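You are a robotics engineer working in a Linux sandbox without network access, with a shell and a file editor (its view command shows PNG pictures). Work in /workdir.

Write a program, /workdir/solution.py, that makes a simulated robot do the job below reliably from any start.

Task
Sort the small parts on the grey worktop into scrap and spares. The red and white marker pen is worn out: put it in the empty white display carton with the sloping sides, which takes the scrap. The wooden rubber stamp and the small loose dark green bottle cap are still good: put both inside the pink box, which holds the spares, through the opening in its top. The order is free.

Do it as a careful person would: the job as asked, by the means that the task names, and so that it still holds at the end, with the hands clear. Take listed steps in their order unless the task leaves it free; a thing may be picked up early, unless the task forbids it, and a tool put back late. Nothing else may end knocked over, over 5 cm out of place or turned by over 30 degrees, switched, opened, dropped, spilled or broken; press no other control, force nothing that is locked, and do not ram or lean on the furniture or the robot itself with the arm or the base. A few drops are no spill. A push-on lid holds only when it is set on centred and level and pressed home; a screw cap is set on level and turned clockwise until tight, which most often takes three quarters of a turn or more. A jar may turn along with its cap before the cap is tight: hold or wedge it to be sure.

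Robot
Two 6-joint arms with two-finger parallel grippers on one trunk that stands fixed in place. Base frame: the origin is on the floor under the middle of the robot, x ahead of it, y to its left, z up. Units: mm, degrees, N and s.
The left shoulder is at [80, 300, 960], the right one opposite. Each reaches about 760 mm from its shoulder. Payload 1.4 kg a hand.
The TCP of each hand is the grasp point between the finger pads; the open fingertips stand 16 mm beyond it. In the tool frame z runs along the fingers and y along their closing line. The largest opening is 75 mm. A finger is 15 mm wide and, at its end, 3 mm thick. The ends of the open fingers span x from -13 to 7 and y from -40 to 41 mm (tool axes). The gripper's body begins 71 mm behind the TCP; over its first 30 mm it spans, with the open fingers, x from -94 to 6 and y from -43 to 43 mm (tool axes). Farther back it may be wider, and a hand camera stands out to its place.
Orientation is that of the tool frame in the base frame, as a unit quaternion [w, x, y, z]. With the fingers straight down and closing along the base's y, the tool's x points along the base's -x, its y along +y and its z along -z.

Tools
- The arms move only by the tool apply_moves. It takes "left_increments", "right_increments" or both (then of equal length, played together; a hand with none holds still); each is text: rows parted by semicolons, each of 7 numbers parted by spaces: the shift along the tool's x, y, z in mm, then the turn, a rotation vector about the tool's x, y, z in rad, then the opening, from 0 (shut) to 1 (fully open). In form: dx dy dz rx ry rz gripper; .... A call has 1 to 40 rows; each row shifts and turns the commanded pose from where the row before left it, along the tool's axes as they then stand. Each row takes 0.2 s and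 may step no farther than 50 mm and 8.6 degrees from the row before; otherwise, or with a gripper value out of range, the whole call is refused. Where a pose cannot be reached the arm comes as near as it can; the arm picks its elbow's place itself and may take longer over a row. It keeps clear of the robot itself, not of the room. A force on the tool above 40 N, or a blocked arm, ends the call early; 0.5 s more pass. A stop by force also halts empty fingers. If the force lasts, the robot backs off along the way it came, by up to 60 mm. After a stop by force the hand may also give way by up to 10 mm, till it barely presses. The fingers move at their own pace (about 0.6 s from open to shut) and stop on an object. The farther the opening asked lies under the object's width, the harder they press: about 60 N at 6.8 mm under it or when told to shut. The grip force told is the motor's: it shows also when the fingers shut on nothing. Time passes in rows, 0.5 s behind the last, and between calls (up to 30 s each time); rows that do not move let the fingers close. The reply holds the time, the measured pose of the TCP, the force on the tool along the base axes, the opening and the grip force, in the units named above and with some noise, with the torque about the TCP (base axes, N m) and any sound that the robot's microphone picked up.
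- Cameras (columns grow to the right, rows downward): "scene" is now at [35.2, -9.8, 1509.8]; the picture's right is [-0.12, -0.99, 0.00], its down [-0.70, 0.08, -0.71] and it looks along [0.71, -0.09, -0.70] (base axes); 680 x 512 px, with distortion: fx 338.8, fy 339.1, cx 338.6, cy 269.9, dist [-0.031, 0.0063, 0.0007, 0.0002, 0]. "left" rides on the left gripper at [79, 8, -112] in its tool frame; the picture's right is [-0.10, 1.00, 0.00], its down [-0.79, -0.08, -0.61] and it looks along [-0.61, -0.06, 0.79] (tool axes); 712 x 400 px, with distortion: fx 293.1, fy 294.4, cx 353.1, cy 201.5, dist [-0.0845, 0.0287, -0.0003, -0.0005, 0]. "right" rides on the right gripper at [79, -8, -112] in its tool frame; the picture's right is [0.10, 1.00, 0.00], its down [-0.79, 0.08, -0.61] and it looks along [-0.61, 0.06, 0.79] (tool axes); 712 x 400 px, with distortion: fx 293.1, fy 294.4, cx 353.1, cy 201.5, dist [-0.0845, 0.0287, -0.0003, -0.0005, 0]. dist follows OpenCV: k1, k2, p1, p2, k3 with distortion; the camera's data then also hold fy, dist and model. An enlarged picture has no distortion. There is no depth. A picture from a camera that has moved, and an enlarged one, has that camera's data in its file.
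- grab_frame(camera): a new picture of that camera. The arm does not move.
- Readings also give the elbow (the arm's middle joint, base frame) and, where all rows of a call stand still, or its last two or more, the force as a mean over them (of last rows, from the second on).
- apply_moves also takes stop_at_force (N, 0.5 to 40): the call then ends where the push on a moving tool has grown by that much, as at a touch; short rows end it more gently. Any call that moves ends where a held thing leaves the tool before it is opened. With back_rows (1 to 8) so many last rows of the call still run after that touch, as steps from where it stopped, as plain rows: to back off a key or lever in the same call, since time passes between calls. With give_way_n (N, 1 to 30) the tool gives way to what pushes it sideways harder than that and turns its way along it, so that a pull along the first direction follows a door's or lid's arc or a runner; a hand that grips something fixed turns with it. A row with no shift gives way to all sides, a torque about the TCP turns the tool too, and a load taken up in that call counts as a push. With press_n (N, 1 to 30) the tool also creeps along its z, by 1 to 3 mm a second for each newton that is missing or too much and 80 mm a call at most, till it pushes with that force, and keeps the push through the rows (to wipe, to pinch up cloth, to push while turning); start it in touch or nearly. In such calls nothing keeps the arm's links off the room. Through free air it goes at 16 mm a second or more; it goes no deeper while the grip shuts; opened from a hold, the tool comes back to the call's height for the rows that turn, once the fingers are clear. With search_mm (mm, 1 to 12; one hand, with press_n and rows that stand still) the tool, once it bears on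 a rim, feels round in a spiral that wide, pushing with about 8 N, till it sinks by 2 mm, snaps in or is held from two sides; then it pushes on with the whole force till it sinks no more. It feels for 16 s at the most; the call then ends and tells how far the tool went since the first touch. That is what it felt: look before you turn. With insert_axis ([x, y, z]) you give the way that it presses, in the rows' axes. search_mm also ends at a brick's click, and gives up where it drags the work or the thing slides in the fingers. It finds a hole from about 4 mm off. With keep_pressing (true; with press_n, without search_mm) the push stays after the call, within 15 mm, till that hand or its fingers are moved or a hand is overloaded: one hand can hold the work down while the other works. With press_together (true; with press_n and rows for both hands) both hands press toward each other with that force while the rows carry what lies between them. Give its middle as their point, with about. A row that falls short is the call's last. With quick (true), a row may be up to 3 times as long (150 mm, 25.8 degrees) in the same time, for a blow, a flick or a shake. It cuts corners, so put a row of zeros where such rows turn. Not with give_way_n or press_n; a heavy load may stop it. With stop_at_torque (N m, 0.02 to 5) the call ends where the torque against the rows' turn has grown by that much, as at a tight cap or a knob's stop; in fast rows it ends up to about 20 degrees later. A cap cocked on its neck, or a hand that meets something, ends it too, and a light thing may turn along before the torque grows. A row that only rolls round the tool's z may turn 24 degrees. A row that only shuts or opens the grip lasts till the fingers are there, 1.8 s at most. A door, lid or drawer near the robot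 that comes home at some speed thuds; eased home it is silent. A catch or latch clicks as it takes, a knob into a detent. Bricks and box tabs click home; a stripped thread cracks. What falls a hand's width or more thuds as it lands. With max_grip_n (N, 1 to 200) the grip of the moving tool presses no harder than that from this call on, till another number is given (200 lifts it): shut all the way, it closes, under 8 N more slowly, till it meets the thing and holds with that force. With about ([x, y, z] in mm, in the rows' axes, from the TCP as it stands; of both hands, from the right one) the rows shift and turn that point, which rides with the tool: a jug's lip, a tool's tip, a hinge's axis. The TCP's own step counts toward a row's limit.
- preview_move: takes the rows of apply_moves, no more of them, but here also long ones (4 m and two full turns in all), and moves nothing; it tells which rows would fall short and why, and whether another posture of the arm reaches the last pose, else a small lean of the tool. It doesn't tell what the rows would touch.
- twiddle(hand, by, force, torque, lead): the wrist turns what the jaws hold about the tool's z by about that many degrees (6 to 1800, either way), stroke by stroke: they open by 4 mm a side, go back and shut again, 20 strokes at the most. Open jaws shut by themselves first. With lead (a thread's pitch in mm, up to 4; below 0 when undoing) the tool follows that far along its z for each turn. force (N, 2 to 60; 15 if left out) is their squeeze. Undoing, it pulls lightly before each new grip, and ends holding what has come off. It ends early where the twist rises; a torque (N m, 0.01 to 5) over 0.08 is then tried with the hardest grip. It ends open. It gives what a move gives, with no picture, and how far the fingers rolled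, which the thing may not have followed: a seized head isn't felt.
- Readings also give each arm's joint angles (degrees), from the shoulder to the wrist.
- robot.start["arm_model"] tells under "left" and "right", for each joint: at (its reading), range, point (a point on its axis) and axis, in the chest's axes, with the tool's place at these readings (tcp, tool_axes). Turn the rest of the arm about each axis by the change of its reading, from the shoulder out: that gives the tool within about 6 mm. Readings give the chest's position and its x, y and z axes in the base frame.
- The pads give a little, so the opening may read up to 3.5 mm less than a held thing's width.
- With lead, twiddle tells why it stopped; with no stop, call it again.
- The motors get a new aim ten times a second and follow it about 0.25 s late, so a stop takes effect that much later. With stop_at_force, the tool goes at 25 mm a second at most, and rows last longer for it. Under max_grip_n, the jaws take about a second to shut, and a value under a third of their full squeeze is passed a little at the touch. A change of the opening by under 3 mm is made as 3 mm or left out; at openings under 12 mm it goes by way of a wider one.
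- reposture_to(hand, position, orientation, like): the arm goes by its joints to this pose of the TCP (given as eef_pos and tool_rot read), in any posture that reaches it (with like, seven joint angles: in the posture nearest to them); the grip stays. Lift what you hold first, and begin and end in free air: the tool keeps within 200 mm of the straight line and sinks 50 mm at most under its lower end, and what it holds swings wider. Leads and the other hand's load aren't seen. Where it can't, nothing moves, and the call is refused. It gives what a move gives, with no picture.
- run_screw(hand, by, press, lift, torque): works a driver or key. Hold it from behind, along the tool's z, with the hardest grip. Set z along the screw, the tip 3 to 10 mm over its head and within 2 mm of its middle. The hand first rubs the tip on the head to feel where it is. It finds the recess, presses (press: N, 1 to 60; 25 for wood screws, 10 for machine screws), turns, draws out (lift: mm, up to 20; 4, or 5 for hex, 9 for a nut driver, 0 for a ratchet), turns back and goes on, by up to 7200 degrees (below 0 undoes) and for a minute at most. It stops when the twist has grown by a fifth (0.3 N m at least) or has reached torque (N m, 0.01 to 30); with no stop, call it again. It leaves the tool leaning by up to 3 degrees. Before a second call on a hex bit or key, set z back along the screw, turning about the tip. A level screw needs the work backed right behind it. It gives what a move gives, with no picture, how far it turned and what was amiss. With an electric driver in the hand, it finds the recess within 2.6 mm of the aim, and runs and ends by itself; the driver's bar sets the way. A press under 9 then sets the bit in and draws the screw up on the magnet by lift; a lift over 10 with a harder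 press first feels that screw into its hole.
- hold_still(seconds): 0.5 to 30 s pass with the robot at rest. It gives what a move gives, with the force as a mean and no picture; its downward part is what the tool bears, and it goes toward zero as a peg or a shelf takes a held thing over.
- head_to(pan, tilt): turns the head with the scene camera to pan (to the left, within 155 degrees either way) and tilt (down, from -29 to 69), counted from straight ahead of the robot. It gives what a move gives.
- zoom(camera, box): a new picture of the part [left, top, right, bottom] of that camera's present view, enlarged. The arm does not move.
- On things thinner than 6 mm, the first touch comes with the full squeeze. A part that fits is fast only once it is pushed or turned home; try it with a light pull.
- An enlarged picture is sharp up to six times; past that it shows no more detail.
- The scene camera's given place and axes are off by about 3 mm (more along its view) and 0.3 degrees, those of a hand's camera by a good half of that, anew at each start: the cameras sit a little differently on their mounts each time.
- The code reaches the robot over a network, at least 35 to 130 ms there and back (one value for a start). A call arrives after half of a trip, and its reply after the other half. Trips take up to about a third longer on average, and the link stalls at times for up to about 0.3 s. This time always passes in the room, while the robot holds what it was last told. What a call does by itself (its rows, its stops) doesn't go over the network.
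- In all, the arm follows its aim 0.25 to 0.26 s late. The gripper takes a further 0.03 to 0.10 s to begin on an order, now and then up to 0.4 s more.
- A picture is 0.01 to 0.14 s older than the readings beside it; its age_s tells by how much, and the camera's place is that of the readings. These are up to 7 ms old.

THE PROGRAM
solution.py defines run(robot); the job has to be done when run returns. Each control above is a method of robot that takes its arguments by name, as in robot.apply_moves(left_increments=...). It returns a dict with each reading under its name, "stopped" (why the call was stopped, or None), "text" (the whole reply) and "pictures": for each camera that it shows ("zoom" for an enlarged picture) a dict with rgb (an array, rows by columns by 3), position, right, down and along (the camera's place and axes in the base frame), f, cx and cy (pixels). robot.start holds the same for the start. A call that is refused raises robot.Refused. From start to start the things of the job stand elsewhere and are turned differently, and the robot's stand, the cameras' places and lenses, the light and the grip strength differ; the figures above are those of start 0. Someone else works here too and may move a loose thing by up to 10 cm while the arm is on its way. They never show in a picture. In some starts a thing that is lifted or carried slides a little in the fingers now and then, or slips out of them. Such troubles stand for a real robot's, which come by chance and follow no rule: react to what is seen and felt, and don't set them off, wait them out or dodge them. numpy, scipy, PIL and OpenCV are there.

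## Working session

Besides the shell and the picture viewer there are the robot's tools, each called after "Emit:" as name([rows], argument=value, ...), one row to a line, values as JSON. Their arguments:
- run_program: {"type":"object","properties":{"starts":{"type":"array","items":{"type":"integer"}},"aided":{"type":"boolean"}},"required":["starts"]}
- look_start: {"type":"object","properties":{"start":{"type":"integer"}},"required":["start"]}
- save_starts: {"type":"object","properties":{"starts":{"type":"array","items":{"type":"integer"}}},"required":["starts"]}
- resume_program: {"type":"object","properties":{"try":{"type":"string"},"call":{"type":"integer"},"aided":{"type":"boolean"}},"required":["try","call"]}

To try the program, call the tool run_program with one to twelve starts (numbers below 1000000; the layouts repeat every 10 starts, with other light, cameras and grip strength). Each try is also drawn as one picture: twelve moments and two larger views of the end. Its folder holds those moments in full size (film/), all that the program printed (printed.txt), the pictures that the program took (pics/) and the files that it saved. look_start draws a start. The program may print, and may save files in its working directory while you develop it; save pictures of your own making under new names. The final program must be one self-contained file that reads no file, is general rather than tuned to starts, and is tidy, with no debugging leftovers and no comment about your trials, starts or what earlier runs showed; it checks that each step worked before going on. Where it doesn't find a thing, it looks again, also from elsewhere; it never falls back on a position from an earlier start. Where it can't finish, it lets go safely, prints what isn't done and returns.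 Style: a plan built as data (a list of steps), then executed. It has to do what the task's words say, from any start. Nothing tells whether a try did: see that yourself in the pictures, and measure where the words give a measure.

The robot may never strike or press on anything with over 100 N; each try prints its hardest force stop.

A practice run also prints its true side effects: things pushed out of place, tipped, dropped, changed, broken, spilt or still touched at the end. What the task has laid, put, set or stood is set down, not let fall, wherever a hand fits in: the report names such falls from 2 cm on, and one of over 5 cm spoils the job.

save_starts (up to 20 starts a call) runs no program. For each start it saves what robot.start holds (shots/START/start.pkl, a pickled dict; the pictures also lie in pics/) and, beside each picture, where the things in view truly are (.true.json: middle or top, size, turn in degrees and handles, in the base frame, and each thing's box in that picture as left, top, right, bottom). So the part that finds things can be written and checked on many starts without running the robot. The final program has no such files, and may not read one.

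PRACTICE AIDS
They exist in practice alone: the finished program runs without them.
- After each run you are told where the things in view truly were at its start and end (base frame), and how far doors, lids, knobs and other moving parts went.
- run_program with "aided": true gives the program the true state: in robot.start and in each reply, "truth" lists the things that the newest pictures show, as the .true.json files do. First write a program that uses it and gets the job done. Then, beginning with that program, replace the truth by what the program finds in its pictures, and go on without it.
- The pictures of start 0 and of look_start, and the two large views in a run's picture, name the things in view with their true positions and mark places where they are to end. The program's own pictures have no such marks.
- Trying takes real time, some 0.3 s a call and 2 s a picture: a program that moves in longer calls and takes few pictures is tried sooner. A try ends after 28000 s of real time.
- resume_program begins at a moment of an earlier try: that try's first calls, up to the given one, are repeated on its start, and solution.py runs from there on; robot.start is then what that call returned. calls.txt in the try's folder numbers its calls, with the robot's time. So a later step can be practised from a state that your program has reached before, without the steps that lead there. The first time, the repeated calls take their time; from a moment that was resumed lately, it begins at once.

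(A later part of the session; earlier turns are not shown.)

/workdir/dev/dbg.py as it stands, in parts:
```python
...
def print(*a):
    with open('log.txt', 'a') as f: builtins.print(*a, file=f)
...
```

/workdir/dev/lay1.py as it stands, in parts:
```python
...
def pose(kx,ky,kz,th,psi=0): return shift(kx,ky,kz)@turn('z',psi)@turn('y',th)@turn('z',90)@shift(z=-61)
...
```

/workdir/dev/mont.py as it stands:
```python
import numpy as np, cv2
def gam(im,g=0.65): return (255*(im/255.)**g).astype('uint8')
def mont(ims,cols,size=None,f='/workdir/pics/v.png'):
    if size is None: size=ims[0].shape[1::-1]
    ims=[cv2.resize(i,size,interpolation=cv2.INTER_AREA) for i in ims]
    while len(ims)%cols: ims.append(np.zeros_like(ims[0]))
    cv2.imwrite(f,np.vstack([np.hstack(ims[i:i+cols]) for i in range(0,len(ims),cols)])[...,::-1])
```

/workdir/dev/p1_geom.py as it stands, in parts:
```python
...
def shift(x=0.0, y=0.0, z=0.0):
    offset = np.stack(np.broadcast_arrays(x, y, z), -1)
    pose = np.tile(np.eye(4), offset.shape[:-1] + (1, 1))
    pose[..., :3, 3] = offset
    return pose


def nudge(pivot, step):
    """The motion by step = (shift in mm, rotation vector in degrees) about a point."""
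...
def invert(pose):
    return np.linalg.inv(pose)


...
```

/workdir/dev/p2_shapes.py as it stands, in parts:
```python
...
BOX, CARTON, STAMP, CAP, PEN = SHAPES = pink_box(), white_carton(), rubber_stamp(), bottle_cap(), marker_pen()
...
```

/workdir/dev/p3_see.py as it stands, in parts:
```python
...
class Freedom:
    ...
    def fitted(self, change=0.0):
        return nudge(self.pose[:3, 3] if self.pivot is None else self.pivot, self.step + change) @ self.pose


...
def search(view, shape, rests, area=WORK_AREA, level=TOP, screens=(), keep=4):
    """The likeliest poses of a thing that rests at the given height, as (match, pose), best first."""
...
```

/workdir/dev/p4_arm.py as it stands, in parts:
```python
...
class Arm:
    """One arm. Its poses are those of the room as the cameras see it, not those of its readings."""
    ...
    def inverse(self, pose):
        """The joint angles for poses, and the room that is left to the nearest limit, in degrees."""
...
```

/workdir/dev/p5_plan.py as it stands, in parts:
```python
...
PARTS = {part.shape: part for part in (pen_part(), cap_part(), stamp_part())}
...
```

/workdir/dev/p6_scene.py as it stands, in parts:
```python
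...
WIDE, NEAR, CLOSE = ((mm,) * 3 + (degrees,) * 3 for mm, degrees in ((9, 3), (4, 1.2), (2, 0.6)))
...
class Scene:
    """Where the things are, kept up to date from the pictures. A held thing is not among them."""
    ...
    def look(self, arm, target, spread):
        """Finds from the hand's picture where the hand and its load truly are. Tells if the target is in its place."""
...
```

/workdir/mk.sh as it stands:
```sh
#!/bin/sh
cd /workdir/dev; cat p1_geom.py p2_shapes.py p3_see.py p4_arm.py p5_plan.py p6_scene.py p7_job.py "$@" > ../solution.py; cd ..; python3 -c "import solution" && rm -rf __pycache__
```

```bash
cd /workdir; cat > dev/rl.py <<'E'
"""replay of logged hand looks"""
import sys,pickle,types,glob,os
exec(''.join(open(f'/workdir/dev/{f}.py').read() for f in ['p1_geom','p2_shapes','p3_see','p4_arm','p5_plan','p6_scene']))
np.set_printoptions(suppress=True,precision=1,linewidth=200)
BY={s.name:s for s in SHAPES}
def desc(T):
    z = T[:3, 2]; return '%s tilt %.1f az %.1f yz %.1f' % (T[:3, 3].round(1), np.degrees(np.arccos(-z[2])), np.degrees(np.arctan2(z[1], z[0])), np.degrees(np.arcsin(T[2, 1])))
START=pickle.load(open('/workdir/shots/0/start.pkl','rb'))
def setup(l,width=None):
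    robot=types.SimpleNamespace(start=START,grab_frame=lambda camera:l['reply'])
    arm=Arm(robot,l['side']); sc=Scene(robot)
    arm.offset,arm.twist,arm.grip,arm.mount,arm.grey=l['offset'],l['twist'],l['grip'],l['mount'],l['grey']
    arm.holding=BY.get(l['holding']); sc.things={BY[k]:v.copy() for k,v in l['things'].items()}
    t=BY.get(l['target'])
    arm.width=l.get('width') or (PARTS[arm.holding].width-1 if arm.holding else PARTS[t].open_to_take)
    return sc,arm,t
E
cat > dev/x3.py <<'E'
exec(open('/workdir/dev/rl.py').read())
L=pickle.load(open('runs/011_start43/looks.pkl','rb'))
for k in (22,23,24,25,26,27,28):
    l=dict(L[k-1]); 
    if k==28: l['offset'],l['twist']=L[26]['offset'],L[26]['twist']
    sc,arm,t=setup(l); ok=sc.look(arm,t,WIDE); v,cam,fr,sup=sc.last
    print(k,ok,'read',desc(arm.read),'true',desc(arm.pose),'off',arm.offset,Rotation.from_matrix(arm.twist[:3,:3]).as_rotvec(degrees=True),{s.name:round(x[0],2) for s,x in sup.items()}, sc.things[BOX][:2,3], 'cam',cam.fitted()[:3,3])
E
python3 dev/x3.py
```

```text
22 True read [490.6   2.2 955.7] tilt 45.3 az -36.7 yz -1.4 true [489.1  15.8 939.3] tilt 38.7 az -36.7 yz -1.4 off [ -1.5  13.6 -16.4] [-0.2  6.6 -0.2] {'pink box': np.float64(0.73), 'white carton': np.float64(0.74), 'rubber stamp': np.float64(1.0), 'bottle cap': np.float64(0.97), 'marker pen': np.float32(0.0)} [678.6  48.3] cam [386.6  99.  977.6]
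23 True read [505.3 -15.8 947.7] tilt 46.5 az -35.8 yz -0.3 true [503.8  -1.6 930.7] tilt 39.8 az -35.7 yz -0.4 off [ -1.5  14.3 -17. ] [-0.1  6.6 -0.2] {'pink box': np.float64(0.64), 'white carton': np.float64(0.53), 'rubber stamp': np.float64(1.0), 'bottle cap': np.float64(0.97), 'marker pen': np.float32(0.0)} [677.7  48.3] cam [400.6  81.9 966.4]
24 True read [505.2 -20.7 927.9] tilt 46.6 az -35.2 yz 0.3 true [502.5  -5.8 910.8] tilt 40.6 az -34.2 yz 0.8 off [ -2.7  14.9 -17. ] [-0.5  6.   0.1] {'pink box': np.float64(0.8), 'white carton': np.float64(0.64), 'rubber stamp': np.float64(0.31), 'bottle cap': np.float64(0.93), 'marker pen': np.float32(0.0)} [678.1  49. ] cam [398.3  77.2 944.9]
25 True read [505.6 -21.2 914.9] tilt 46.3 az -35.7 yz -0.2 true [502.1  -7.3 897.1] tilt 40.2 az -34.9 yz 0.2 off [ -3.6  13.9 -17.8] [-0.5  6.1  0.1] {'pink box': np.float64(0.79), 'white carton': np.float64(0.59), 'rubber stamp': np.float64(0.35), 'bottle cap': np.float64(0.91), 'marker pen': np.float32(0.0)} [678.   48.5] cam [398.4  76.  932.1]
26 True read [570.1  50.3 961.1] tilt 54.9 az -5.2 yz -9.8 true [567.1  62.8 941.7] tilt 50.0 az -3.6 yz -6.7 off [ -3.   12.4 -19.4] [-2.1  4.6  2.2] {'pink box': np.float64(0.86), 'white carton': np.float64(0.62), 'rubber stamp': np.float64(0.54), 'marker pen': np.float32(0.0)} [678.  49.] cam [430.2  67.5 953.3]
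27 True read [647.   52.4 982.7] tilt 51.2 az -11.0 yz 1.3 true [631.4  65.7 939.5] tilt 42.7 az -8.6 yz 3.2 off [-15.6  13.4 -43.2] [-1.3  8.6  1.3] {'pink box': np.float64(0.78), 'white carton': np.float64(0.81), 'rubber stamp': np.float64(0.8), 'marker pen': np.float32(0.0)} [679.7  49.1] cam [501.8 100.3 969.3]
28 True read [652.5  51.5 977.4] tilt 56.1 az -13.4 yz -12.2 true [647.3  60.1 955.1] tilt 50.5 az -12.3 yz -10.5 off [ -5.3   8.5 -22.3] [-2.2  5.2  0.5] {'pink box': np.float64(0.88), 'white carton': np.float64(0.83), 'rubber stamp': np.float64(0.8), 'marker pen': np.float32(0.0)} [680.2  48.2] cam [511.6  79.1 965.9]
```

```bash
cd /workdir; cat > dev/x4.py <<'E'
exec(open('/workdir/dev/rl.py').read())
import re
rows=[]
for d in sorted(glob.glob('runs/01[01]_*')):
    L=pickle.load(open(d+'/looks.pkl','rb')); lines=[l for l in open(d+'/log.txt') if l.startswith('  look')]
    for k,(l,line) in enumerate(zip(L,lines)):
        step=np.array(re.search(r'step \[(.*?)\]',line)[1].split(),float)
        sc,arm,t=setup(l); p=l['reply']['pictures'][l['side']]
        cam=shift(*p['position']); cam[:3,:3]=Rotation.from_matrix(np.column_stack([p[key] for key in ("right", "down", "along")])).as_matrix()
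        arm.read=cam@invert(arm.mount); true=nudge(arm.pose[:3,3],step)@arm.pose
        arm.offset,arm.twist=np.zeros(3),np.eye(4)
        q=arm.inverse(arm.read)[0]; qt=arm.inverse(true)[0]
        rows.append((d,k+1,l['side'],l['spread'][0],' True ' in line,step,q,qt-q,true[:3,3]-arm.read[:3,3]))
pickle.dump(rows,open('dev/rows.pkl','wb'))
for r in rows:
    if r[3]<9 and r[4] and np.abs(r[5][:3]).max()>5: print(r[0][5:],r[1],r[2],r[5],'q',r[6].round(),'off',r[8])
print()
for r in rows:
    if r[6][2]<50 and r[4]: print(r[0][5:],r[1],r[2],r[5][:3],'q',r[6].round(),'off',r[8])
E
python3 dev/x4.py
```

```text
010_start30 5 right [ 2.3  6.3 -2.2  0.3 -0.2  0.1] q [ 8. 41. 65. 42.  0.  3.] off [-3.6  7.2 -8.3]
010_start32 12 left [ 1.5  0.9 -5.2  3.5 -0.1  0.2] q [ -4.  21. 104.   5. -42.  32.] off [-6.5 -5.7  3.7]
010_start34 12 right [ 0.2 -1.1 -9.1  1.4  1.8  2. ] q [ 19.  16.  96.  18. -15. -25.] off [  5.6   1.7 -14.8]
010_start34 15 right [-0.4  0.8  7.6 -0.2  0.5 -1.6] q [  4.   8. 107.  27.  -1.  -1.] off [ 7.8  4.5 -9.2]
010_start34 19 right [ 2.8 -8.9 -2.  -3.  -1.  -0.2] q [ 41.  35.  65.  46. -25.  49.] off [  9.6  -3.3 -10. ]
010_start35 8 left [-3.2  3.1  5.3  2.6 -0.7  2.4] q [ -1. -18. 140.   6.   1.   3.] off [-2.1 -4.9 11.5]
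010_start35 19 left [ 5.7  0.3  0.7  0.7 -0.6  1.1] q [ -6.  18. 104.  11.  -5.   5.] off [-1.5 -7.6  9.4]
010_start36 12 left [ 1.2 -0.7  6.5 -0.2 -3.5 -0.3] q [ 12.  17.  86.  43. -22.  31.] off [0.4 6.2 5.7]
010_start39 14 left [-1.2  6.8 -2.8  0.9 -0.1  0.1] q [-52.  44.  68.  18.  -3.   2.] off [-6.5  8.9 -3.9]
010_start39 18 left [ 2.1 -4.5  5.1 -0.5  0.8 -0.3] q [ -2.  21.  89.  33. -26.  20.] off [-4.3  3.7  0.2]
011_start41 20 right [-1.2  6.2 -1.7 -0.7 -0.2  0. ] q [ 37.  59.  30.  36. -26.  11.] off [ 1.8 10.2 -0.7]
011_start42 12 left [ 1.8  0.7 -5.7  3.7 -0.  -0.2] q [ -5.  21. 104.   4. -42.  31.] off [ 5.6 -4.2  4. ]
011_start43 22 left [ 0.3  6.5  6.7 -0.7  1.4 -0.2] q [-34.  26.  87.  22.  -2.  -0.] off [ -1.6  12.5 -16.9]
011_start43 27 left [ -9.    0.8 -25.   -0.2   3.1  -0.4] q [-25.  55.  36.  39.  11.  -7.] off [-11.9  13.9 -44.4]
011_start44 5 right [ 3.4 -1.3 -7.6  1.4  1.7  1.8] q [ 19.  16.  96.  18. -15. -24.] off [ -0.5  -4.2 -14.4]
011_start44 19 right [ 2.8 -8.7 -0.8 -3.4 -1.5 -0.2] q [ 49.  37.  62.  51. -44.  48.] off [  2.5  -9.8 -11.2]
011_start45 5 left [-1.8 -3.5  5.5 -3.2 -2.3 -1.2] q [-27.  41.  63.  35.  11. -64.] off [-4.8 -1.8 10.6]
011_start46 18 left [-0.5  2.5  5.6 -1.2 -2.4 -0.3] q [ 15.  23.  87.  40. -29.  44.] off [-2.7  4.6  5.4]
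011_start48 5 right [-1.1  5.3 -4.4  1.5  0.5  0.9] q [  6.  43.  63.  46.  24. -68.] off [-11.5   4.8  -7.7]
011_start48 12 left [-1.7 -5.2 -1.1 -2.9  0.4 -0.1] q [-33.   4. 116.  16.  20. -20.] off [-16.2   2.6  10.1]
011_start49 2 right [-1.6  3.3 -8.   1.2 -0.3 -0.1] q [ 29.  45.  59.  61.  23. -54.] off [ 4.4  1.7 -9.2]
011_start49 5 right [ 6.5 -0.4  0.4  0.9  2.7 -0.4] q [ 13.  49.  47.  51. -10.  15.] off [ 9.3 -1.1 -4.2]
011_start49 11 left [ 5.7 -3.1  0.2  0.9 -0.5 -0.6] q [-31.   6. 110.  25.  27. -28.] off [7.1 2.7 2.3]
011_start49 18 left [-0.7 -0.3  5.5 -0.5  0.8  0.9] q [ -7.  12. 101.  27. -22.  14.] off [ 6.7 -0.9  0.6]
011_start53 5 right [-6.   3.1 -1.2  1.1 -0.9  0.8] q [ 0. 31. 70. 44. -1. 66.] off [-4.7 -2.   0.1]
011_start53 15 right [ 2.5 -5.1  2.7 -0.4 -0.7 -0.5] q [-2. 20. 92. 43.  0.  2.] off [-2.2 -6.7  3.9]
011_start53 22 left [ 0.9  7.3  6.  -0.   0.4  0.6] q [-41.  37.  71.  27.  -2.  -0.] off [  2.9   8.1 -21.2]
011_start53 28 left [-3.1 -8.  -1.9  1.1 -1.1  0.1] q [-28.  28.  89.   9.  13. -19.] off [  0.3   2.9 -20.8]

010_start30 15 left [ 0.5 -2.1 -0.1] q [-53.  57.  42.  30.  -3.   2.] off [-2.5  5.3 -2.8]
010_start30 16 left [-0.   0.2 -1.3] q [-52.  57.  49.  23.  -4.   2.] off [-2.6  5.5 -4.1]
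010_start30 19 left [ 0.1 -1.1  0.8] q [-28.  48.  41.  58.  25. -25.] off [-2.4  5.1  0.2]
010_start32 6 right [ 0.5 -3.5  0.3] q [ 14.  46.  42.  69. -17.  77.] off [-1.9  1.   0.5]
010_start32 20 right [-1.   4.4 -0.9] q [ 35.  52.  39.  42. -23.  23.] off [-3.5  3.8  0.8]
010_start34 6 left [-0.4  1.2  0.9] q [-29.  43.  46.  55.  17. -24.] off [4.6 3.5 3.2]
010_start34 13 right [ 1.7  1.8 -5. ] q [ 21.  54.  37.  39. -18. -25.] off [  7.3   3.5 -19.8]
010_start34 20 right [-3.3  3.8 -0.8] q [ 36.  52.  34.  57. -19.  46.] off [  6.3   0.5 -10.9]
010_start35 20 left [ 0.2  2.9 -1.5] q [-8. 50. 47. 36. -4.  4.] off [-1.3 -4.7  7.9]
010_start36 6 left [ 1.7  3.7 -3.1] q [-30.  56.  41.  21.   1.  35.] off [0.9 7.7 2.2]
010_start36 13 left [ 0.7  1.2 -1.5] q [  2.  45.  41.  58. -15.  23.] off [1.1 7.4 4.2]
010_start36 20 left [-0.2  2.7  1.1] q [  4.  49.  42.  78. -31.  88.] off [2.2 8.5 4.4]
010_start37 3 right [ 0.8  1.3 -5.4] q [ 12.  44.  42.  82.  51. -81.] off [ 0.8  1.3 -5.4]
010_start37 4 right [ 0.2 -3.  -2.2] q [ 33.  52.  41.  58.  44. -52.] off [ 1.  -1.7 -7.6]
010_start37 8 right [-1.5 -2.2  3.4] q [ 21.  50.  49.  40. -11.  16.] off [-4.5 -1.9 -4.8]
010_start38 6 right [ 1.1  3.2 -1.6] q [  8.  48.  39.  65.  20. -39.] off [ 2.5 -3.1 -7.9]
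010_start38 13 left [ 0.9 -0.2 -2. ] q [-25.  45.  47.  44.  16. -11.] off [ 2.1 -3.2  6.6]
010_start38 16 left [-2.3 -0.3 -0.8] q [-52.  61.  34.  36.  -3.   5.] off [-2.7 -5.7  5.3]
010_start38 17 left [-0.2  0.3 -1.4] q [-52.  62.  38.  33.  -4.   5.] off [-2.9 -5.4  3.9]
010_start38 18 left [0.4 0.8 1. ] q [-52.  61.  43.  29.  -4.   5.] off [-2.5 -4.6  4.9]
010_start38 20 left [1.1 2.9 1.7] q [-25.  52.  35.  65.  35. -52.] off [ 1.2 -3.7  4.9]
010_start39 5 right [ 2.3 -1.8 -1.2] q [13. 48. 38. 60. -9. 15.] off [-5.4  1.6 -4.6]
010_start39 6 right [ 1.1 -0.6 -1.2] q [ 14.  50.  49.  52. -10.  15.] off [-4.3  1.  -5.8]
010_start39 12 left [ 1.1 -0.9 -2.3] q [-23.  46.  43.  56.  27. -32.] off [-4.9  3.6 -1.4]
010_start39 15 left [ 0.6 -1.6 -1.1] q [-54.  59.  38.  32.   3.  -4.] off [-5.9  7.3 -5. ]
010_start39 16 left [ 0.3 -0.1 -0.6] q [-54.  59.  45.  27.   4.  -4.] off [-5.6  7.1 -5.6]
010_start39 17 left [-0.7  1.   0.7] q [-54.  59.  47.  24.   4.  -4.] off [-6.4  8.2 -4.9]
011_start40 16 left [ 1.  -0.2 -0.8] q [-53.  57.  42.  29.  -2.   1.] off [ 3.  -3.4 -4.1]
011_start40 17 left [-1.6 -1.1 -0.6] q [-54.  57.  47.  25.  -1.   1.] off [ 1.4 -4.5 -4.7]
011_start40 18 left [-0.5 -0.1 -0.2] q [-53.  58.  49.  23.  -2.   1.] off [ 0.9 -4.6 -4.9]
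011_start41 6 right [2.1 1.1 0.2] q [ 7. 54. 32. 54. -7. 25.] off [6.9 6.6 0.8]
011_start41 20 right [-1.2  6.2 -1.7] q [ 37.  59.  30.  36. -26.  11.] off [ 1.8 10.2 -0.7]
011_start42 6 right [ 0.3 -0.7  1.1] q [ 15.  49.  35.  74. -14.  78.] off [ 7.5  2.7 -2.3]
011_start42 13 left [-0.1 -0.3 -1.1] q [-17.  56.  38.  30. -42.  25.] off [ 5.6 -4.5  2.9]
011_start42 20 right [ 0.5  3.9 -1.7] q [ 33.  52.  40.  42. -17.  33.] off [ 7.9  4.7 -2. ]
011_start43 6 right [ 0.2 -0.2  0. ] q [-5. 51. 38. 54.  2. 62.] off [-8.6  8.3 -0.6]
011_start43 27 left [ -9.    0.8 -25. ] q [-25.  55.  36.  39.  11.  -7.] off [-11.9  13.9 -44.4]
011_start44 6 right [-0.3 -0.3 -0.9] q [ 21.  51.  39.  37. -20. -24.] off [ -0.8  -4.5 -15.3]
011_start44 13 left [-0.1  0.6  0.7] q [-29.  42.  48.  53.  17. -24.] off [-2.  -3.4  3.2]
011_start44 20 right [-4.4  3.2 -2.5] q [ 38.  48.  43.  52. -24.  47.] off [ -1.9  -6.5 -13.7]
011_start45 20 left [-1.1 -1.1 -2.7] q [-8. 54. 40. 41. -9. 10.] off [-7.4  0.2  8.6]
011_start45 21 left [0.1 1.1 0.2] q [-8. 53. 50. 31. -7. 12.] off [-7.3  1.2  8.8]
011_start46 3 left [ 0.   0.2 -3. ] q [-25.  51.  48.  54. -30.  45.] off [0.8 1.5 1.2]
011_start46 4 left [0.4 1.6 0.3] q [-27.  55.  43.  54. -28.  43.] off [1.3 3.  1.6]
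011_start46 5 left [ 0.1  0.3 -0.1] q [-28.  56.  44.  53. -28.  43.] off [1.4 3.3 1.4]
011_start46 6 left [ 0.1 -0.8  0.2] q [-28.  56.  47.  50. -28.  43.] off [1.5 2.5 1.6]
011_start46 7 right [-0.4 -7.2 -1.4] q [ 18.  48.  47.  67.  37. -60.] off [-0.4 -7.2 -1.4]
011_start46 8 right [ 0.2  1.8 -0.9] q [ 25.  54.  45.  58.  35. -54.] off [-0.2 -5.4 -2.3]
011_start46 9 right [-0.7  1.6 -0.1] q [ 24.  54.  47.  56.  35. -54.] off [-0.9 -3.8 -2.4]
011_start46 12 right [ 0.7 -0.3 -1.9] q [ 23.  54.  48.  24.  31. -39.] off [-1.2 -3.2 -5.3]
011_start46 13 right [-0.6  1.4  0.8] q [ 23.  56.  48.  23.  32. -39.] off [-1.9 -1.8 -4.4]
011_start46 19 left [ 1.1 -0.9 -1.3] q [  1.  46.  41.  58. -13.  24.] off [-1.6  3.7  4.1]
011_start47 12 right [-0.2  1.8 -2.3] q [18. 43. 48. 48. -3. 60.] off [-5.5  7.1 -8.1]
011_start47 13 right [ 1.5  2.1 -0. ] q [19. 48. 38. 49. -9. 42.] off [-4.1  9.2 -8.1]
011_start47 14 right [-0.1 -1.8 -2.8] q [18. 52. 47. 43. -9. 42.] off [ -4.2   7.4 -10.9]
011_start48 6 right [-0.5 -0.5 -0.9] q [ 10.  49.  38.  62.  21. -64.] off [-12.    4.3  -8.6]
011_start48 16 left [-2.4  0.8 -1.2] q [-53.  60.  38.  34.  -0.   3.] off [-21.8   3.    6.3]
011_start48 17 left [ 0.9  1.1 -1.2] q [-53.  62.  40.  31.  -0.   2.] off [-20.8   4.1   5.1]
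011_start48 18 left [1.1 1.6 1.1] q [-53.  61.  45.  27.  -0.   3.] off [-19.7   5.7   6.3]
011_start48 20 left [2.9 0.4 4.6] q [-15.  47.  46.  56. -15.  32.] off [-14.8   6.7   6.4]
011_start49 1 right [ 6.  -1.6 -1.2] q [ 21.  42.  44.  81.  27. -63.] off [ 6.  -1.6 -1.2]
011_start49 5 right [ 6.5 -0.4  0.4] q [ 13.  49.  47.  51. -10.  15.] off [ 9.3 -1.1 -4.2]
011_start49 15 left [ 1.4 -3.9 -1. ] q [-54.  58.  39.  32.   3.  -4.] off [ 7.2 -1.2 -4.5]
011_start49 16 left [ 0.1  0.5 -0.8] q [-54.  58.  46.  26.   4.  -4.] off [ 7.3 -0.7 -5.3]
011_start49 17 left [0.1 0.1 0.4] q [-54.  58.  48.  24.   4.  -4.] off [ 7.4 -0.6 -4.9]
011_start51 5 right [ 3.7 -0.1  2.5] q [ 15.  49.  37.  59. -23.  79.] off [-8.3 -1.4  4.3]
011_start51 6 right [ 1.  -0.1  0.3] q [ 12.  51.  39.  53. -23.  78.] off [-7.4 -1.5  4.6]
011_start51 20 right [0.4 2.9 0.4] q [ 34.  57.  33.  38. -16.  17.] off [-11.4   1.8  -0.6]
011_start53 6 right [-0.2  0.1  0.2] q [-5. 52. 38. 54.  1. 62.] off [-4.9 -1.9  0.3]
011_start53 7 right [0.3 0.2 1. ] q [-6. 54. 48. 45.  1. 61.] off [-4.7 -1.7  1.3]
011_start53 29 left [-1.3 -1.2 -1.7] q [-24.  48.  47.  32.   8. -17.] off [ -1.    1.6 -22.5]
```

```bash
cd /workdir; python3 - <<'E'
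import pickle,numpy as np
np.set_printoptions(suppress=True,precision=1,linewidth=200)
for r in pickle.load(open('dev/rows.pkl','rb')):
    if r[0][-2:] in('43','53') and r[2]=='left': print(r[0][-2:],r[1],r[4],'q',r[6].round(),'dq',r[7],'off',r[8])
E
sed -n '/STEP.*cap left/,$p' runs/011_start53/log.txt | cut -c1-200
```

```text
43 8 True q [-12. -26. 153. -11. -12.   5.] dq [ 0.6  3.  -1.4  3.8  0.1  0.2] off [ -3.5   4.5 -19. ]
43 9 True q [-20.  13. 117. -21.  -5.   3.] dq [ 0.7  2.1 -2.9  6.5 -0.2  0.7] off [  0.    6.5 -20.4]
43 10 True q [-21.  15. 121. -26.  -4.   2.] dq [ 0.7  2.2 -2.9  6.5 -0.3  0.8] off [  0.4   6.4 -21.1]
43 11 True q [-21.  16. 122. -29.  -4.   2.] dq [ 0.6  2.3 -2.9  6.3 -0.3  0.5] off [  0.8   5.2 -20.9]
43 12 True q [-22.   8. 123. -22.   5.  -1.] dq [ 0.2  2.  -2.1  5.7  0.9 -0.5] off [ -2.    4.9 -21.3]
43 13 True q [-21.  46.  59.   5.   3.  -1.] dq [ 0.   3.  -4.2  6.8  1.1  0.1] off [ -2.2   4.8 -24.7]
43 14 True q [-21.  47.  66.  -4.   3.  -2.] dq [ 0.1  2.8 -4.2  7.2  1.3  0.2] off [ -1.9   6.  -23.5]
43 22 True q [-34.  26.  87.  22.  -2.  -0.] dq [ 1.1  3.5 -4.7  7.6 -0.3  0.7] off [ -1.6  12.5 -16.9]
43 23 True q [-35.  30.  83.  20.  -0.  -0.] dq [ 1.3  3.5 -5.   8.3 -0.6  0.8] off [ -1.6  14.  -17. ]
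43 24 True q [-36.  32.  85.  16.   1.  -0.] dq [ 1.2  2.8 -4.   7.5 -0.5  0.7] off [ -2.3  14.8 -16.6]
43 25 True q [-36.  33.  87.  14.   0.  -0.] dq [ 1.   2.7 -3.5  7.  -0.1  0.9] off [ -3.1  14.2 -17.7]
43 26 True q [-30.  31.  84.  13.  20. -27.] dq [ 1.3  2.  -2.1  5.1 -1.3  1.3] off [ -2.9  13.1 -19.3]
43 27 True q [-25.  55.  36.  39.  11.  -7.] dq [ 0.7  3.   0.2  4.6 -0.4  1. ] off [-11.9  13.9 -44.4]
43 28 False q [-24.  48.  54.  23.   8. -20.] dq [ 1.2  3.4 -1.6  5.5 -1.6  1.2] off [ -8.5  13.7 -41.8]
53 8 True q [-12. -25. 151. -10. -12.   5.] dq [-0.5  4.4 -1.8  2.9  1.  -0.2] off [ -0.2  -0.2 -20.7]
53 9 True q [-20.  13. 116. -20.  -5.   3.] dq [ 0.2  3.2 -3.4  5.8  0.4  0.6] off [  2.9   2.3 -23.8]
53 10 True q [-21.  14. 119. -24.  -4.   1.] dq [ 0.   3.2 -3.3  5.7  0.4  0.3] off [  2.3   1.1 -23.7]
53 11 True q [-21.  16. 121. -28.  -4.   1.] dq [ 0.   3.2 -3.3  5.6  0.3  0.3] off [  2.3   0.5 -23.6]
53 12 True q [-22.   9. 121. -20.   5.  -2.] dq [-0.   3.4 -3.1  5.2  0.7  0.1] off [  2.4   1.1 -24. ]
53 13 True q [-22.  47.  56.   8.   4.  -1.] dq [-0.   5.  -7.3  7.9  0.6 -0.1] off [  1.7   0.9 -26.6]
53 14 True q [-21.  48.  62.  -0.   4.  -1.] dq [-0.1  4.8 -7.2  8.1  0.9  0.3] off [  2.    0.8 -27.1]
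53 22 True q [-41.  37.  71.  27.  -2.  -0.] dq [ 0.5  5.1 -6.8  7.8  0.8  0.7] off [  2.9   8.1 -21.2]
53 23 True q [-42.  48.  51.  39.  -2.   0.] dq [  0.7   7.4 -11.9  10.6   0.6   0.8] off [  3.2   9.6 -20. ]
53 24 True q [-43.  37.  72.  24.   1.  -2.] dq [ 0.8  4.9 -6.7  7.9  0.5  1. ] off [  3.6  10.  -20.9]
53 25 True q [-43.  47.  52.  38.   0.  -2.] dq [  0.7   7.3 -11.8  10.6   0.7   0.9] off [  3.7   9.7 -19.6]
53 26 True q [-43.  49.  52.  38.   1.  -3.] dq [  0.8   7.3 -11.9  10.7   0.4   1. ] off [  3.8  10.8 -18.7]
53 27 True q [-43.  49.  55.  34.   1.  -3.] dq [  0.8   6.6 -10.6  10.1   0.3   1.1] off [  3.4  10.9 -18.9]
53 28 True q [-28.  28.  89.   9.  13. -19.] dq [ 0.3  4.  -4.8  6.4 -0.1  0.5] off [  0.3   2.9 -20.8]
53 29 True q [-24.  48.  47.  32.   8. -17.] dq [  0.    6.8 -10.7   9.5   0.2   0.1] off [ -1.    1.6 -22.5]
53 30 True q [-24.  48.  57.  21.   8. -17.] dq [ 0.   6.  -9.5  9.   0.6  0.1] off [  0.2   2.3 -21.8]
STEP call 125 bottle cap left pink box cost 22.7
  look 22 left bottle cap True [488.6 -72.2 934.8] tilt 39 az -42 yz 0 step [ 0.9  7.3  6.  -0.   0.4  0.6] box 0.97/118 c0.75 car 0.83/81 c0.23 sta 1.00/21 c0.43 cap 0.98/96 c0.86 
  look 23 left bottle cap True [503.3 -91.9 935.2] tilt 36 az -43 yz 0 step [ 0.4  1.5  1.1  0.   0.1 -0.1] box 0.99/80 c0.77 car 0.91/71 c0.33 cap 0.99/97 c0.89 
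the left hand does not get to its goal
  survey box [687.  39.] 93 1.70 | carton [ 657. -285.] -4 1.55 | stamp [699.  62.] 172 1.75 | cap [505. -99.] -10 1.94 | pen [ 665. -302.] -57 1.89 missing []
STEP call 144 bottle cap left pink box cost 17.3
  look 24 left bottle cap True [485.4 -78.4 926.6] tilt 39 az -39 yz 0 step [ 0.4  0.4 -0.9  0.3 -0.3 -0.1] box 0.94/116 c0.75 car 0.84/79 c0.29 sta 0.95/20 c0.40 cap 0.97/96 c0.68 
  look 25 left bottle cap True [501.8 -94.  936.8] tilt 36 az -40 yz 0 step [ 0.  -0.3  1.3 -0.  -0.1  0.1] box 0.99/109 c0.78 car 0.86/84 c0.26 cap 0.98/97 c0.89 
  creep miss [ 0.3 -0.1 -2.5  0.1  0.   0. ] lag [-2.7 -4.2 -4.9  1.1  0.9  0. ] F [-5.2, 6.1, -2.8]
  look 26 left bottle cap True [500.5 -95.5 915.6] tilt 35 az -40 yz 0 step [ 0.1  1.1  0.9 -0.1  0.1 -0. ] box 0.98/81 c0.77 car 0.85/51 c0.28 cap 0.97/96 c0.82 
  creep miss [ 0.7 -0.9 -5.5  0.1  0.3 -0.3] lag [-0.  -1.8 -3.   0.8  0.8  0. ] F [-1.9, 1.9, 0.6]
  look 27 left bottle cap True [499.8 -96.2 903.5] tilt 35 az -39 yz 0 step [-0.4  0.1 -0.1 -0.   0.  -0.2] box 0.95/78 c0.76 car 0.75/45 c0.30 cap 0.94/96 c0.64 
  took call 164 width 22.8 grip [-6.5  3.7 32.1] tilt 34 az -29 yz 0
  look 28 left pink box True [562.   59.7 941.6] tilt 49 az -11 yz -5 step [-3.1 -8.  -1.9  1.1 -1.1  0.1] box 0.97/152 c0.77 car 0.74/100 c0.20 sta 0.78/9 c0.78 load 1.00/58 [-0.7 -0.5 -0.4  0.5 -0.4
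  look 29 left pink box True [641.9  57.2 978. ] tilt 48 az -12 yz -7 step [-1.3 -1.2 -1.7 -0.5  0.2  0.5] box 0.97/147 c0.99 car 0.50/53 c-0.00 sta 0.93/94 c0.56 load 1.00/58 [-0.1  0.  -0.1  0.1  0.
  creep miss [-0.   1.3  6.3  0.3 -0.   0.2] lag [-1.7 -2.5  0.1  0.4  0.4 -0.3] F [3.5, -1.3, 1.9]
  look 30 left pink box True [647.1  54.3 929.4] tilt 48 az -12 yz -6 step [ 1.2  0.7  0.7  0.2 -0.1  0.2] box 0.94/171 c0.78 car 0.82/41 c-0.13 sta 0.63/19 c0.50 load 1.00/58 [-0.1  0.  -0.1  0.1  0.
  creep miss [-3.9  2.2 -7.3  0.7  1.3 -0.3] lag [ 0.1 -3.6  9.5  0.1 -0.9 -0. ] F [-2.7, 2.0, -2.5]
  release: lowest 24.7 [649.9  51.2 928. ] tilt 49 az -11 yz -7
  survey box [687.  40.] 93 1.69 | carton [ 657. -285.] -4 1.54 | stamp [703.  61.] 173 1.73 | cap [662.  48.] 25 0.66 | pen [ 665. -302.] -57 1.89 missing []
```

```bash
cd /workdir; cat > solution.py <<'E'
import pickle
def run(robot):
    out=[]
    def shot(tag):
        r=robot.grab_frame(camera='left'); out.append((tag,r))
    def info(r): print(r['time_s'], r['left_eef_pos'], r['left_joint angles'], r['left_contact_force'])
    info(robot.start)
    shot('now'); shot('now2')
    info(robot.hold_still(seconds=1)); shot('1s')
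    info(robot.hold_still(seconds=3)); shot('4s')
    info(robot.apply_moves(left_increments='-4 0 -4 0 0 0 0;0 0 0 0 0 0 0')); shot('up')
    info(robot.apply_moves(left_increments='4 0 4 0 0 0 0;0 0 0 0 0 0 0')); shot('down')
    info(robot.apply_moves(left_increments='10 0 -10 0 0 0 0;0 0 0 0 0 0 0')); shot('back')
    info(robot.apply_moves(left_increments='-10 0 10 0 0 0 0;0 0 0 0 0 0 0')); shot('forth')
    pickle.dump(out,open('o.pkl','wb'))
E
```

```text
(no output)
```

Emit:
resume_program(try="011_start43", call=140)

```text
start 43: the program ran to its end; ended at 268 s after 14 calls; force stops 0; side effects: shampoo/cap is still touched; picture: runs/012_start43/film.png
truly, at the start (base frame, mm): rubber stamp middle [548.0, 110.0, 909.0], turned -16.0 degrees; pink sweets box middle [690.0, 43.0, 897.0], turned 93.0 degrees; marker pen middle [516.0, -170.0, 879.0], turned 43.0 degrees; display carton middle [656.0, -279.0, 917.0], turned -4.0 degrees; lid middle [500.0, -310.0, 884.0], turned -90.0 degrees; spray bottle middle [580.0, 460.0, 1075.0], turned 10.0 degrees; spray bottle trigger middle [544.0, 454.0, 1165.0], turned to -0.0 degrees (shut 0.0, open 20.0); top side unit drawer middle [637.0, -60.0, 744.0], slid to 0.0 (shut 0.0, open 445.0); microfibre cloth middle [661.0, -612.0, 873.0], its own corners [[484.0, -454.0, 873.0], [505.0, -777.0, 874.0], [827.0, -763.0, 873.0], [807.0, -441.0, 875.0]], 100% lying open; cleaning cupboard drawer middle [637.0, -611.0, 740.0], slid to 0.0 (shut 0.0, open 445.0); shampoo bottle middle [759.0, 480.0, 1030.0], turned -161.0 degrees; ink pad middle [850.0, -290.0, 878.0], turned -90.0 degrees; second side unit drawer middle [637.0, -60.0, 609.0], slid to 0.0 (shut 0.0, open 445.0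)
truly, at the end (base frame, mm): rubber stamp middle [705.0, 66.0, 913.0], turned -9.0 degrees; pink sweets box middle [690.0, 43.0, 897.0], turned 93.0 degrees; marker pen middle [666.0, -297.0, 883.0], turned -58.0 degrees; display carton middle [656.0, -279.0, 917.0], turned -4.0 degrees; lid middle [651.0, 61.0, 947.0], turned -53.0 degrees; barcode scanner middle [830.0, 60.0, 966.0], turned -80.0 degrees; top side unit drawer middle [637.0, -60.0, 744.0], slid to 0.0 (shut 0.0, open 445.0); returns pad middle [915.0, -42.0, 873.0], turned -90.0 degrees; second side unit drawer middle [637.0, -60.0, 609.0], slid to 0.0 (shut 0.0, open 445.0); ink pad middle [850.0, -290.0, 878.0], turned -90.0 degrees; spray bottle middle [580.0, 460.0, 1075.0], turned 10.0 degrees; shampoo bottle middle [759.0, 480.0, 1030.0], turned -161.0 degrees
truly, parts that move: spray bottle trigger turns from 0 (shut) to 20 (open) degrees: -0 at the start, -0 to -0 on the way, -0 at the end; top side unit drawer slides from 0 (shut) to 445 (open) mm: 0 at the start, 0 to 0 on the way, 0 at the end; cleaning cupboard drawer slides from 0 (shut) to 445 (open) mm: 0 at the start, 0 to 0 on the way, 0 at the end; second side unit drawer slides from 0 (shut) to 445 (open) mm: 0 at the start, 0 to 0 on the way, 0 at the end; barcode scanner trigger turns from 0 (shut) to 12 (open) degrees: -0 at the start, -0 to -0 on the way, -0 at the end; third side unit drawer slides from 0 (shut) to 445 (open) mm: 0 at the start, 0 to 0 on the way, 0 at the end
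258.5 [647.9, 52.2, 984.8] [25.2, 54.6, 0.0, 36.1, 38.7, 100.9, 7.4] [-6.8, 2.2, -2.6]
260.2 [648.2, 52.1, 986.7] [25.2, 54.7, 0.0, 35.7, 38.8, 100.9, 7.4] [-12.2, 5.0, -4.3]
263.8 [648.4, 52.2, 986.9] [25.2, 54.7, 0.0, 35.6, 38.8, 100.9, 7.4] [-10.0, 4.4, -3.7]
264.8 [648.4, 52.4, 994.0] [25.2, 55.2, 0.0, 33.1, 40.6, 100.9, 7.4] [-4.4, 1.3, -0.9]
265.8 [648.7, 52.3, 982.9] [25.2, 55.9, 0.0, 33.8, 40.2, 100.9, 7.4] [3.7, -2.0, 2.5]
266.9 [636.7, 55.1, 974.6] [25.4, 50.5, 0.0, 45.4, 34.7, 101.0, 7.4] [7.8, -3.5, 2.9]
268.0 [647.9, 53.4, 991.5] [25.1, 53.6, 0.0, 37.0, 38.1, 100.9, 7.4] [-15.4, 7.7, -5.4]
```

```bash
cd /workdir; cat > dev/x3.py <<'E'
exec(open('/workdir/dev/rl.py').read())
L=pickle.load(open('runs/011_start43/looks.pkl','rb'))
for tag,r in pickle.load(open('runs/012_start43/o.pkl','rb')):
    l=dict(L[26]); l['reply']=r
    sc,arm,t=setup(l); ok=sc.look(arm,t,WIDE); v,cam,fr,sup=sc.last
    print(tag,ok,'read',desc(arm.read),'true',desc(arm.pose),'off',arm.offset,Rotation.from_matrix(arm.twist[:3,:3]).as_rotvec(degrees=True),round(sup[BOX][0],2), sc.things[BOX][:2,3])
E
python3 dev/x3.py; ./mk.sh dbg.py
```

```text
now True read [647.2  52.3 983.1] tilt 51.2 az -11.0 yz 1.3 true [631.3  65.8 939.5] tilt 42.7 az -8.5 yz 3.2 off [-16.   13.5 -43.6] [-1.4  8.6  1.3] 0.81 [679.5  49.2]
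now2 True read [646.6  52.6 981.7] tilt 51.0 az -11.0 yz 1.4 true [631.6  66.  940.1] tilt 42.8 az -8.6 yz 3.2 off [-15.   13.3 -41.6] [-1.3  8.3  1.3] 0.79 [679.9  49.3]
1s True read [647.8  52.  986.8] tilt 51.7 az -11.1 yz 1.2 true [637.9  62.6 965.6] tilt 46.4 az -9.1 yz 2.9 off [ -9.9  10.6 -21.2] [-1.2  5.4  1.1] 0.82 [679.   49.2]
4s True read [648.  52. 987.] tilt 51.7 az -11.1 yz 1.2 true [637.8  62.5 966. ] tilt 46.6 az -8.5 yz 3.5 off [-10.3  10.5 -20.9] [-1.7  5.3  1.5] 0.82 [679.2  49.5]
up True read [648.   52.2 993.8] tilt 51.8 az -11.1 yz 1.2 true [637.1  63.7 971.6] tilt 46.6 az -9.7 yz 2.9 off [-10.9  11.5 -22.2] [-0.9  5.3  1.5] 0.85 [679.5  49. ]
down True read [648.2  52.3 982.9] tilt 51.0 az -11.0 yz 1.4 true [636.9  64.1 960.9] tilt 45.9 az -9.6 yz 2.3 off [-11.3  11.7 -22. ] [-0.8  5.1  0.6] 0.73 [678.9  49.2]
back True read [637.   55.4 975.3] tilt 50.5 az -11.0 yz 1.5 true [632.9  65.1 967.5] tilt 47.1 az -8.6 yz 3.4 off [-4.1  9.7 -7.8] [-1.6  3.5  1.1] 0.82 [679.   49.8]
forth True read [647.4  53.2 989.7] tilt 52.0 az -11.1 yz 1.2 true [634.6  65.6 957.8] tilt 45.3 az -9.5 yz 2.5 off [-12.8  12.3 -32. ] [-1.   6.7  0.9] 0.75 [679.   49.3]
```

```bash
cd /workdir
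cat > solution.py <<'E'
import pickle
def run(robot):
    out=[]
    def shot(tag):
        r=robot.grab_frame(camera='left'); out.append((tag,r))
    for k in range(22): shot(k)
    pickle.dump(out,open('o.pkl','wb'))
E
```

```text
(no output)
```

Emit:
resume_program(try="011_start43", call=140)

```text
start 43: the program ran to its end; ended at 260 s after 22 calls; force stops 0; side effects: shampoo/cap is still touched; picture: runs/013_start43/film.png
truly, at the start (base frame, mm): rubber stamp middle [548.0, 110.0, 909.0], turned -16.0 degrees; pink sweets box middle [690.0, 43.0, 897.0], turned 93.0 degrees; marker pen middle [516.0, -170.0, 879.0], turned 43.0 degrees; display carton middle [656.0, -279.0, 917.0], turned -4.0 degrees; lid middle [500.0, -310.0, 884.0], turned -90.0 degrees; spray bottle middle [580.0, 460.0, 1075.0], turned 10.0 degrees; spray bottle trigger middle [544.0, 454.0, 1165.0], turned to -0.0 degrees (shut 0.0, open 20.0); top side unit drawer middle [637.0, -60.0, 744.0], slid to 0.0 (shut 0.0, open 445.0); microfibre cloth middle [661.0, -612.0, 873.0], its own corners [[484.0, -454.0, 873.0], [505.0, -777.0, 874.0], [827.0, -763.0, 873.0], [807.0, -441.0, 875.0]], 100% lying open; cleaning cupboard drawer middle [637.0, -611.0, 740.0], slid to 0.0 (shut 0.0, open 445.0); shampoo bottle middle [759.0, 480.0, 1030.0], turned -161.0 degrees; ink pad middle [850.0, -290.0, 878.0], turned -90.0 degrees; second side unit drawer middle [637.0, -60.0, 609.0], slid to 0.0 (shut 0.0, open 445.0)
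truly, at the end (base frame, mm): rubber stamp middle [705.0, 66.0, 913.0], turned -9.0 degrees; pink sweets box middle [690.0, 43.0, 897.0], turned 93.0 degrees; marker pen middle [666.0, -297.0, 883.0], turned -58.0 degrees; display carton middle [656.0, -279.0, 917.0], turned -4.0 degrees; lid middle [654.0, 59.0, 954.0], turned -54.0 degrees; barcode scanner middle [830.0, 60.0, 966.0], turned -80.0 degrees; top side unit drawer middle [637.0, -60.0, 744.0], slid to 0.0 (shut 0.0, open 445.0); returns pad middle [915.0, -42.0, 873.0], turned -90.0 degrees; second side unit drawer middle [637.0, -60.0, 609.0], slid to 0.0 (shut 0.0, open 445.0); ink pad middle [850.0, -290.0, 878.0], turned -90.0 degrees; spray bottle middle [580.0, 460.0, 1075.0], turned 10.0 degrees; shampoo bottle middle [759.0, 480.0, 1030.0], turned -161.0 degrees
truly, parts that move: spray bottle trigger turns from 0 (shut) to 20 (open) degrees: -0 at the start, -0 to -0 on the way, -0 at the end; top side unit drawer slides from 0 (shut) to 445 (open) mm: 0 at the start, 0 to 0 on the way, 0 at the end; cleaning cupboard drawer slides from 0 (shut) to 445 (open) mm: 0 at the start, 0 to 0 on the way, 0 at the end; second side unit drawer slides from 0 (shut) to 445 (open) mm: 0 at the start, 0 to 0 on the way, 0 at the end; barcode scanner trigger turns from 0 (shut) to 12 (open) degrees: -0 at the start, -0 to -0 on the way, -0 at the end
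```

```bash
cd /workdir; cat > dev/x3.py <<'E'
exec(open('/workdir/dev/rl.py').read())
L=pickle.load(open('runs/011_start43/looks.pkl','rb')); d=sys.argv[1]
T=[float(l.split()[1]) for l in open(d+'/calls.txt') if 'grab' in l]; O=pickle.load(open(d+'/o.pkl','rb'))
for (tag,r),t0 in zip(O,T[-len(O):]):
    l=dict(L[26]); l['reply']=r
    sc,arm,t=setup(l); ok=sc.look(arm,t,WIDE); v,cam,fr,sup=sc.last
    print(tag,t0,r['pictures']['left']['age_s'],'read z %.1f true z %.1f'%(arm.read[2,3],arm.pose[2,3]),'off',arm.offset)
E
python3 dev/x3.py runs/013_start43; ./mk.sh dbg.py
```

```text
0 258.6 0.041 read z 983.1 true z 939.5 off [-15.6  13.4 -43.6]
1 258.6 0.034 read z 981.7 true z 940.1 off [-15.1  13.3 -41.7]
2 258.7 0.037 read z 982.0 true z 942.3 off [-14.6  13.1 -39.7]
3 258.7 0.054 read z 982.8 true z 943.8 off [-14.1  13.1 -39. ]
4 258.8 0.023 read z 983.4 true z 948.5 off [-12.9  12.7 -34.8]
5 258.9 0.05 read z 983.6 true z 950.0 off [-12.7  12.5 -33.6]
6 258.9 0.043 read z 983.6 true z 952.7 off [-11.6  12.5 -30.9]
7 259.0 0.036 read z 983.5 true z 955.1 off [-11.   12.3 -28.4]
8 259.1 0.026 read z 983.2 true z 958.5 off [-10.   12.  -24.7]
9 259.1 0.043 read z 983.2 true z 959.8 off [-10.3  10.8 -23.4]
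10 259.2 0.036 read z 984.1 true z 962.1 off [-10.3  11.6 -22.1]
11 259.2 0.029 read z 986.1 true z 964.6 off [-10.4  10.7 -21.4]
12 259.3 0.022 read z 986.6 true z 965.8 off [-10.6  10.8 -20.8]
13 259.4 0.049 read z 986.6 true z 965.9 off [-10.8  11.  -20.7]
14 259.4 0.042 read z 986.6 true z 965.6 off [-10.2  10.9 -21. ]
15 259.5 0.045 read z 986.6 true z 965.5 off [-10.4  10.9 -21. ]
16 259.6 0.038 read z 986.6 true z 965.6 off [-10.4  10.9 -21. ]
17 259.6 0.042 read z 986.6 true z 965.9 off [-10.6  10.9 -20.7]
18 259.7 0.045 read z 986.7 true z 965.6 off [-10.4  10.9 -21.1]
19 259.8 0.048 read z 986.7 true z 965.9 off [-10.6  10.9 -20.8]
20 259.8 0.041 read z 986.7 true z 965.6 off [-10.4  10.9 -21.1]
21 259.9 0.034 read z 986.7 true z 965.9 off [-10.1  10.8 -20.8]
```

```bash
cd /workdir
sed -n '1,22p' runs/011_start46/log.txt | cut -c1-230; python3 - <<'E'
import sys,cv2,glob; sys.path.insert(0,'dev')
from mont import *
L=[('46',5),('46',6),('46',7),('48',6)]
mont([cv2.imread(f'runs/011_start{s}/look{k:02d}.jpg')[...,::-1] for s,k in L],2)
E
```

```text
  survey box [605. 272.] 105 1.74 | carton [664.  11.] 0 1.59 | stamp [452. 270.] 111 1.95 | cap [501. -70.] -4 1.96 | pen [543.  59.] -74 1.91 missing []
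STEP call 10 marker pen left white carton cost 27.4
  look 1 left marker pen True [531.6 129.8 965.4] tilt 40 az -73 yz 0 step [ 0.8  1.3  4.2 -1.2 -0.2  1.2] box 0.20/21 c0.00 car 0.63/155 c0.29 cap 1.00/72 c0.71 pen 0.83/180 c0.93 
  look 2 left marker pen False [546.4  48.3 916.7] tilt 40 az -74 yz 0 step [-0.  -1.6 -0.7  0.6  0.5  0.1] car 0.54/87 c0.16 cap 0.95/56 c0.86 pen 0.34/146 c-0.16 
the marker pen is not where it was
  survey box [605. 272.] 105 1.74 | carton [663.  11.] 0 1.63 | stamp [452. 270.] 111 1.95 | cap [501. -70.] -2 1.96 | pen [538.   5.] -76 1.91 missing []
STEP call 22 marker pen left white carton cost 26.0
  look 3 left marker pen True [538.1  14.4 922.8] tilt 40 az -76 yz 0 step [ 0.   0.2 -3.  -0.5  0.7  0.1] car 0.55/78 c0.02 cap 1.00/63 c0.79 pen 0.80/165 c0.83 
  look 4 left marker pen True [542.1  -3.4 918.3] tilt 40 az -75 yz 0 step [ 0.4  1.6  0.3 -0.1 -0.5  0.1] car 0.45/66 c0.02 cap 0.99/72 c0.77 pen 0.82/150 c0.86 
  creep miss [-1.7  0.8 -1.6  0.1  0.6  0.1] lag [-0.6 -1.4  1.4 -0.2 -0.1 -0.2] F [5.7, -2.8, 1.2]
  look 5 left marker pen True [543.3  -7.7 904.8] tilt 40 az -75 yz 0 step [ 0.1  0.3 -0.1  0.  -0.1 -0. ] car 0.55/56 c0.00 cap 0.99/58 c0.83 pen 0.92/160 c0.81 
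  creep miss [-0.   0.6 -0.5  0.1 -0.1 -0. ] lag [-0.3 -0.6  2.2  0.  -0.5  0. ] F [-5.2, 1.7, -1.5]
  look 6 left marker pen True [541.8  -8.8 889.8] tilt 39 az -76 yz 0 step [ 0.1 -0.8  0.2  0.2 -0.  -0.2] car 0.63/39 c0.00 cap 0.99/32 c0.80 pen 0.81/180 c0.74 
  took call 38 width 19.0 grip [13.7 -0.  10.2] tilt 39 az 0 yz 0
  STOP call 39 stopped in row 8 (left hand): the held thing left the tool; the commanded pose is now the measured one
the left arm was stopped: stopped in row 8 (left hand): the held thing left the tool; the commanded pose is now the measured one
the marker pen has slipped out
  survey box [605. 272.] 105 1.72 | carton [663.  11.] 0 1.64 | stamp [452. 270.] 111 1.94 | cap [501. -70.] -3 1.93 | pen [532. -36.] -96 1.92 missing []
STEP call 49 marker pen right white carton cost 19.0
  look 7 right marker pen True [528.4 -82.4 946. ] tilt 39 az 85 yz 2 step [-0.4 -7.2 -1.4 -0.9  1.3 -1.8] box 0.90/166 c0.79 car 0.50/264 c0.50 cap 0.89/97 c0.20 pen 0.67/186 c0.91 
  look 8 right marker pen True [532.4 -15.1 911.9] tilt 40 az 85 yz 0 step [ 0.2  1.8 -0.9 -0.2 -0.5  0.1] box 0.74/143 c0.72 car 0.59/167 c0.48 cap 0.99/81 c0.39 pen 0.62/146 c0.74 
  creep miss [ 0.7 -0.2  0.5 -0.  -0.4 -0.1] lag [ 2.3 -2.1 -1.  -0.  -0.2 -0.2] F [3.5, 0.7, 0.8]
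```

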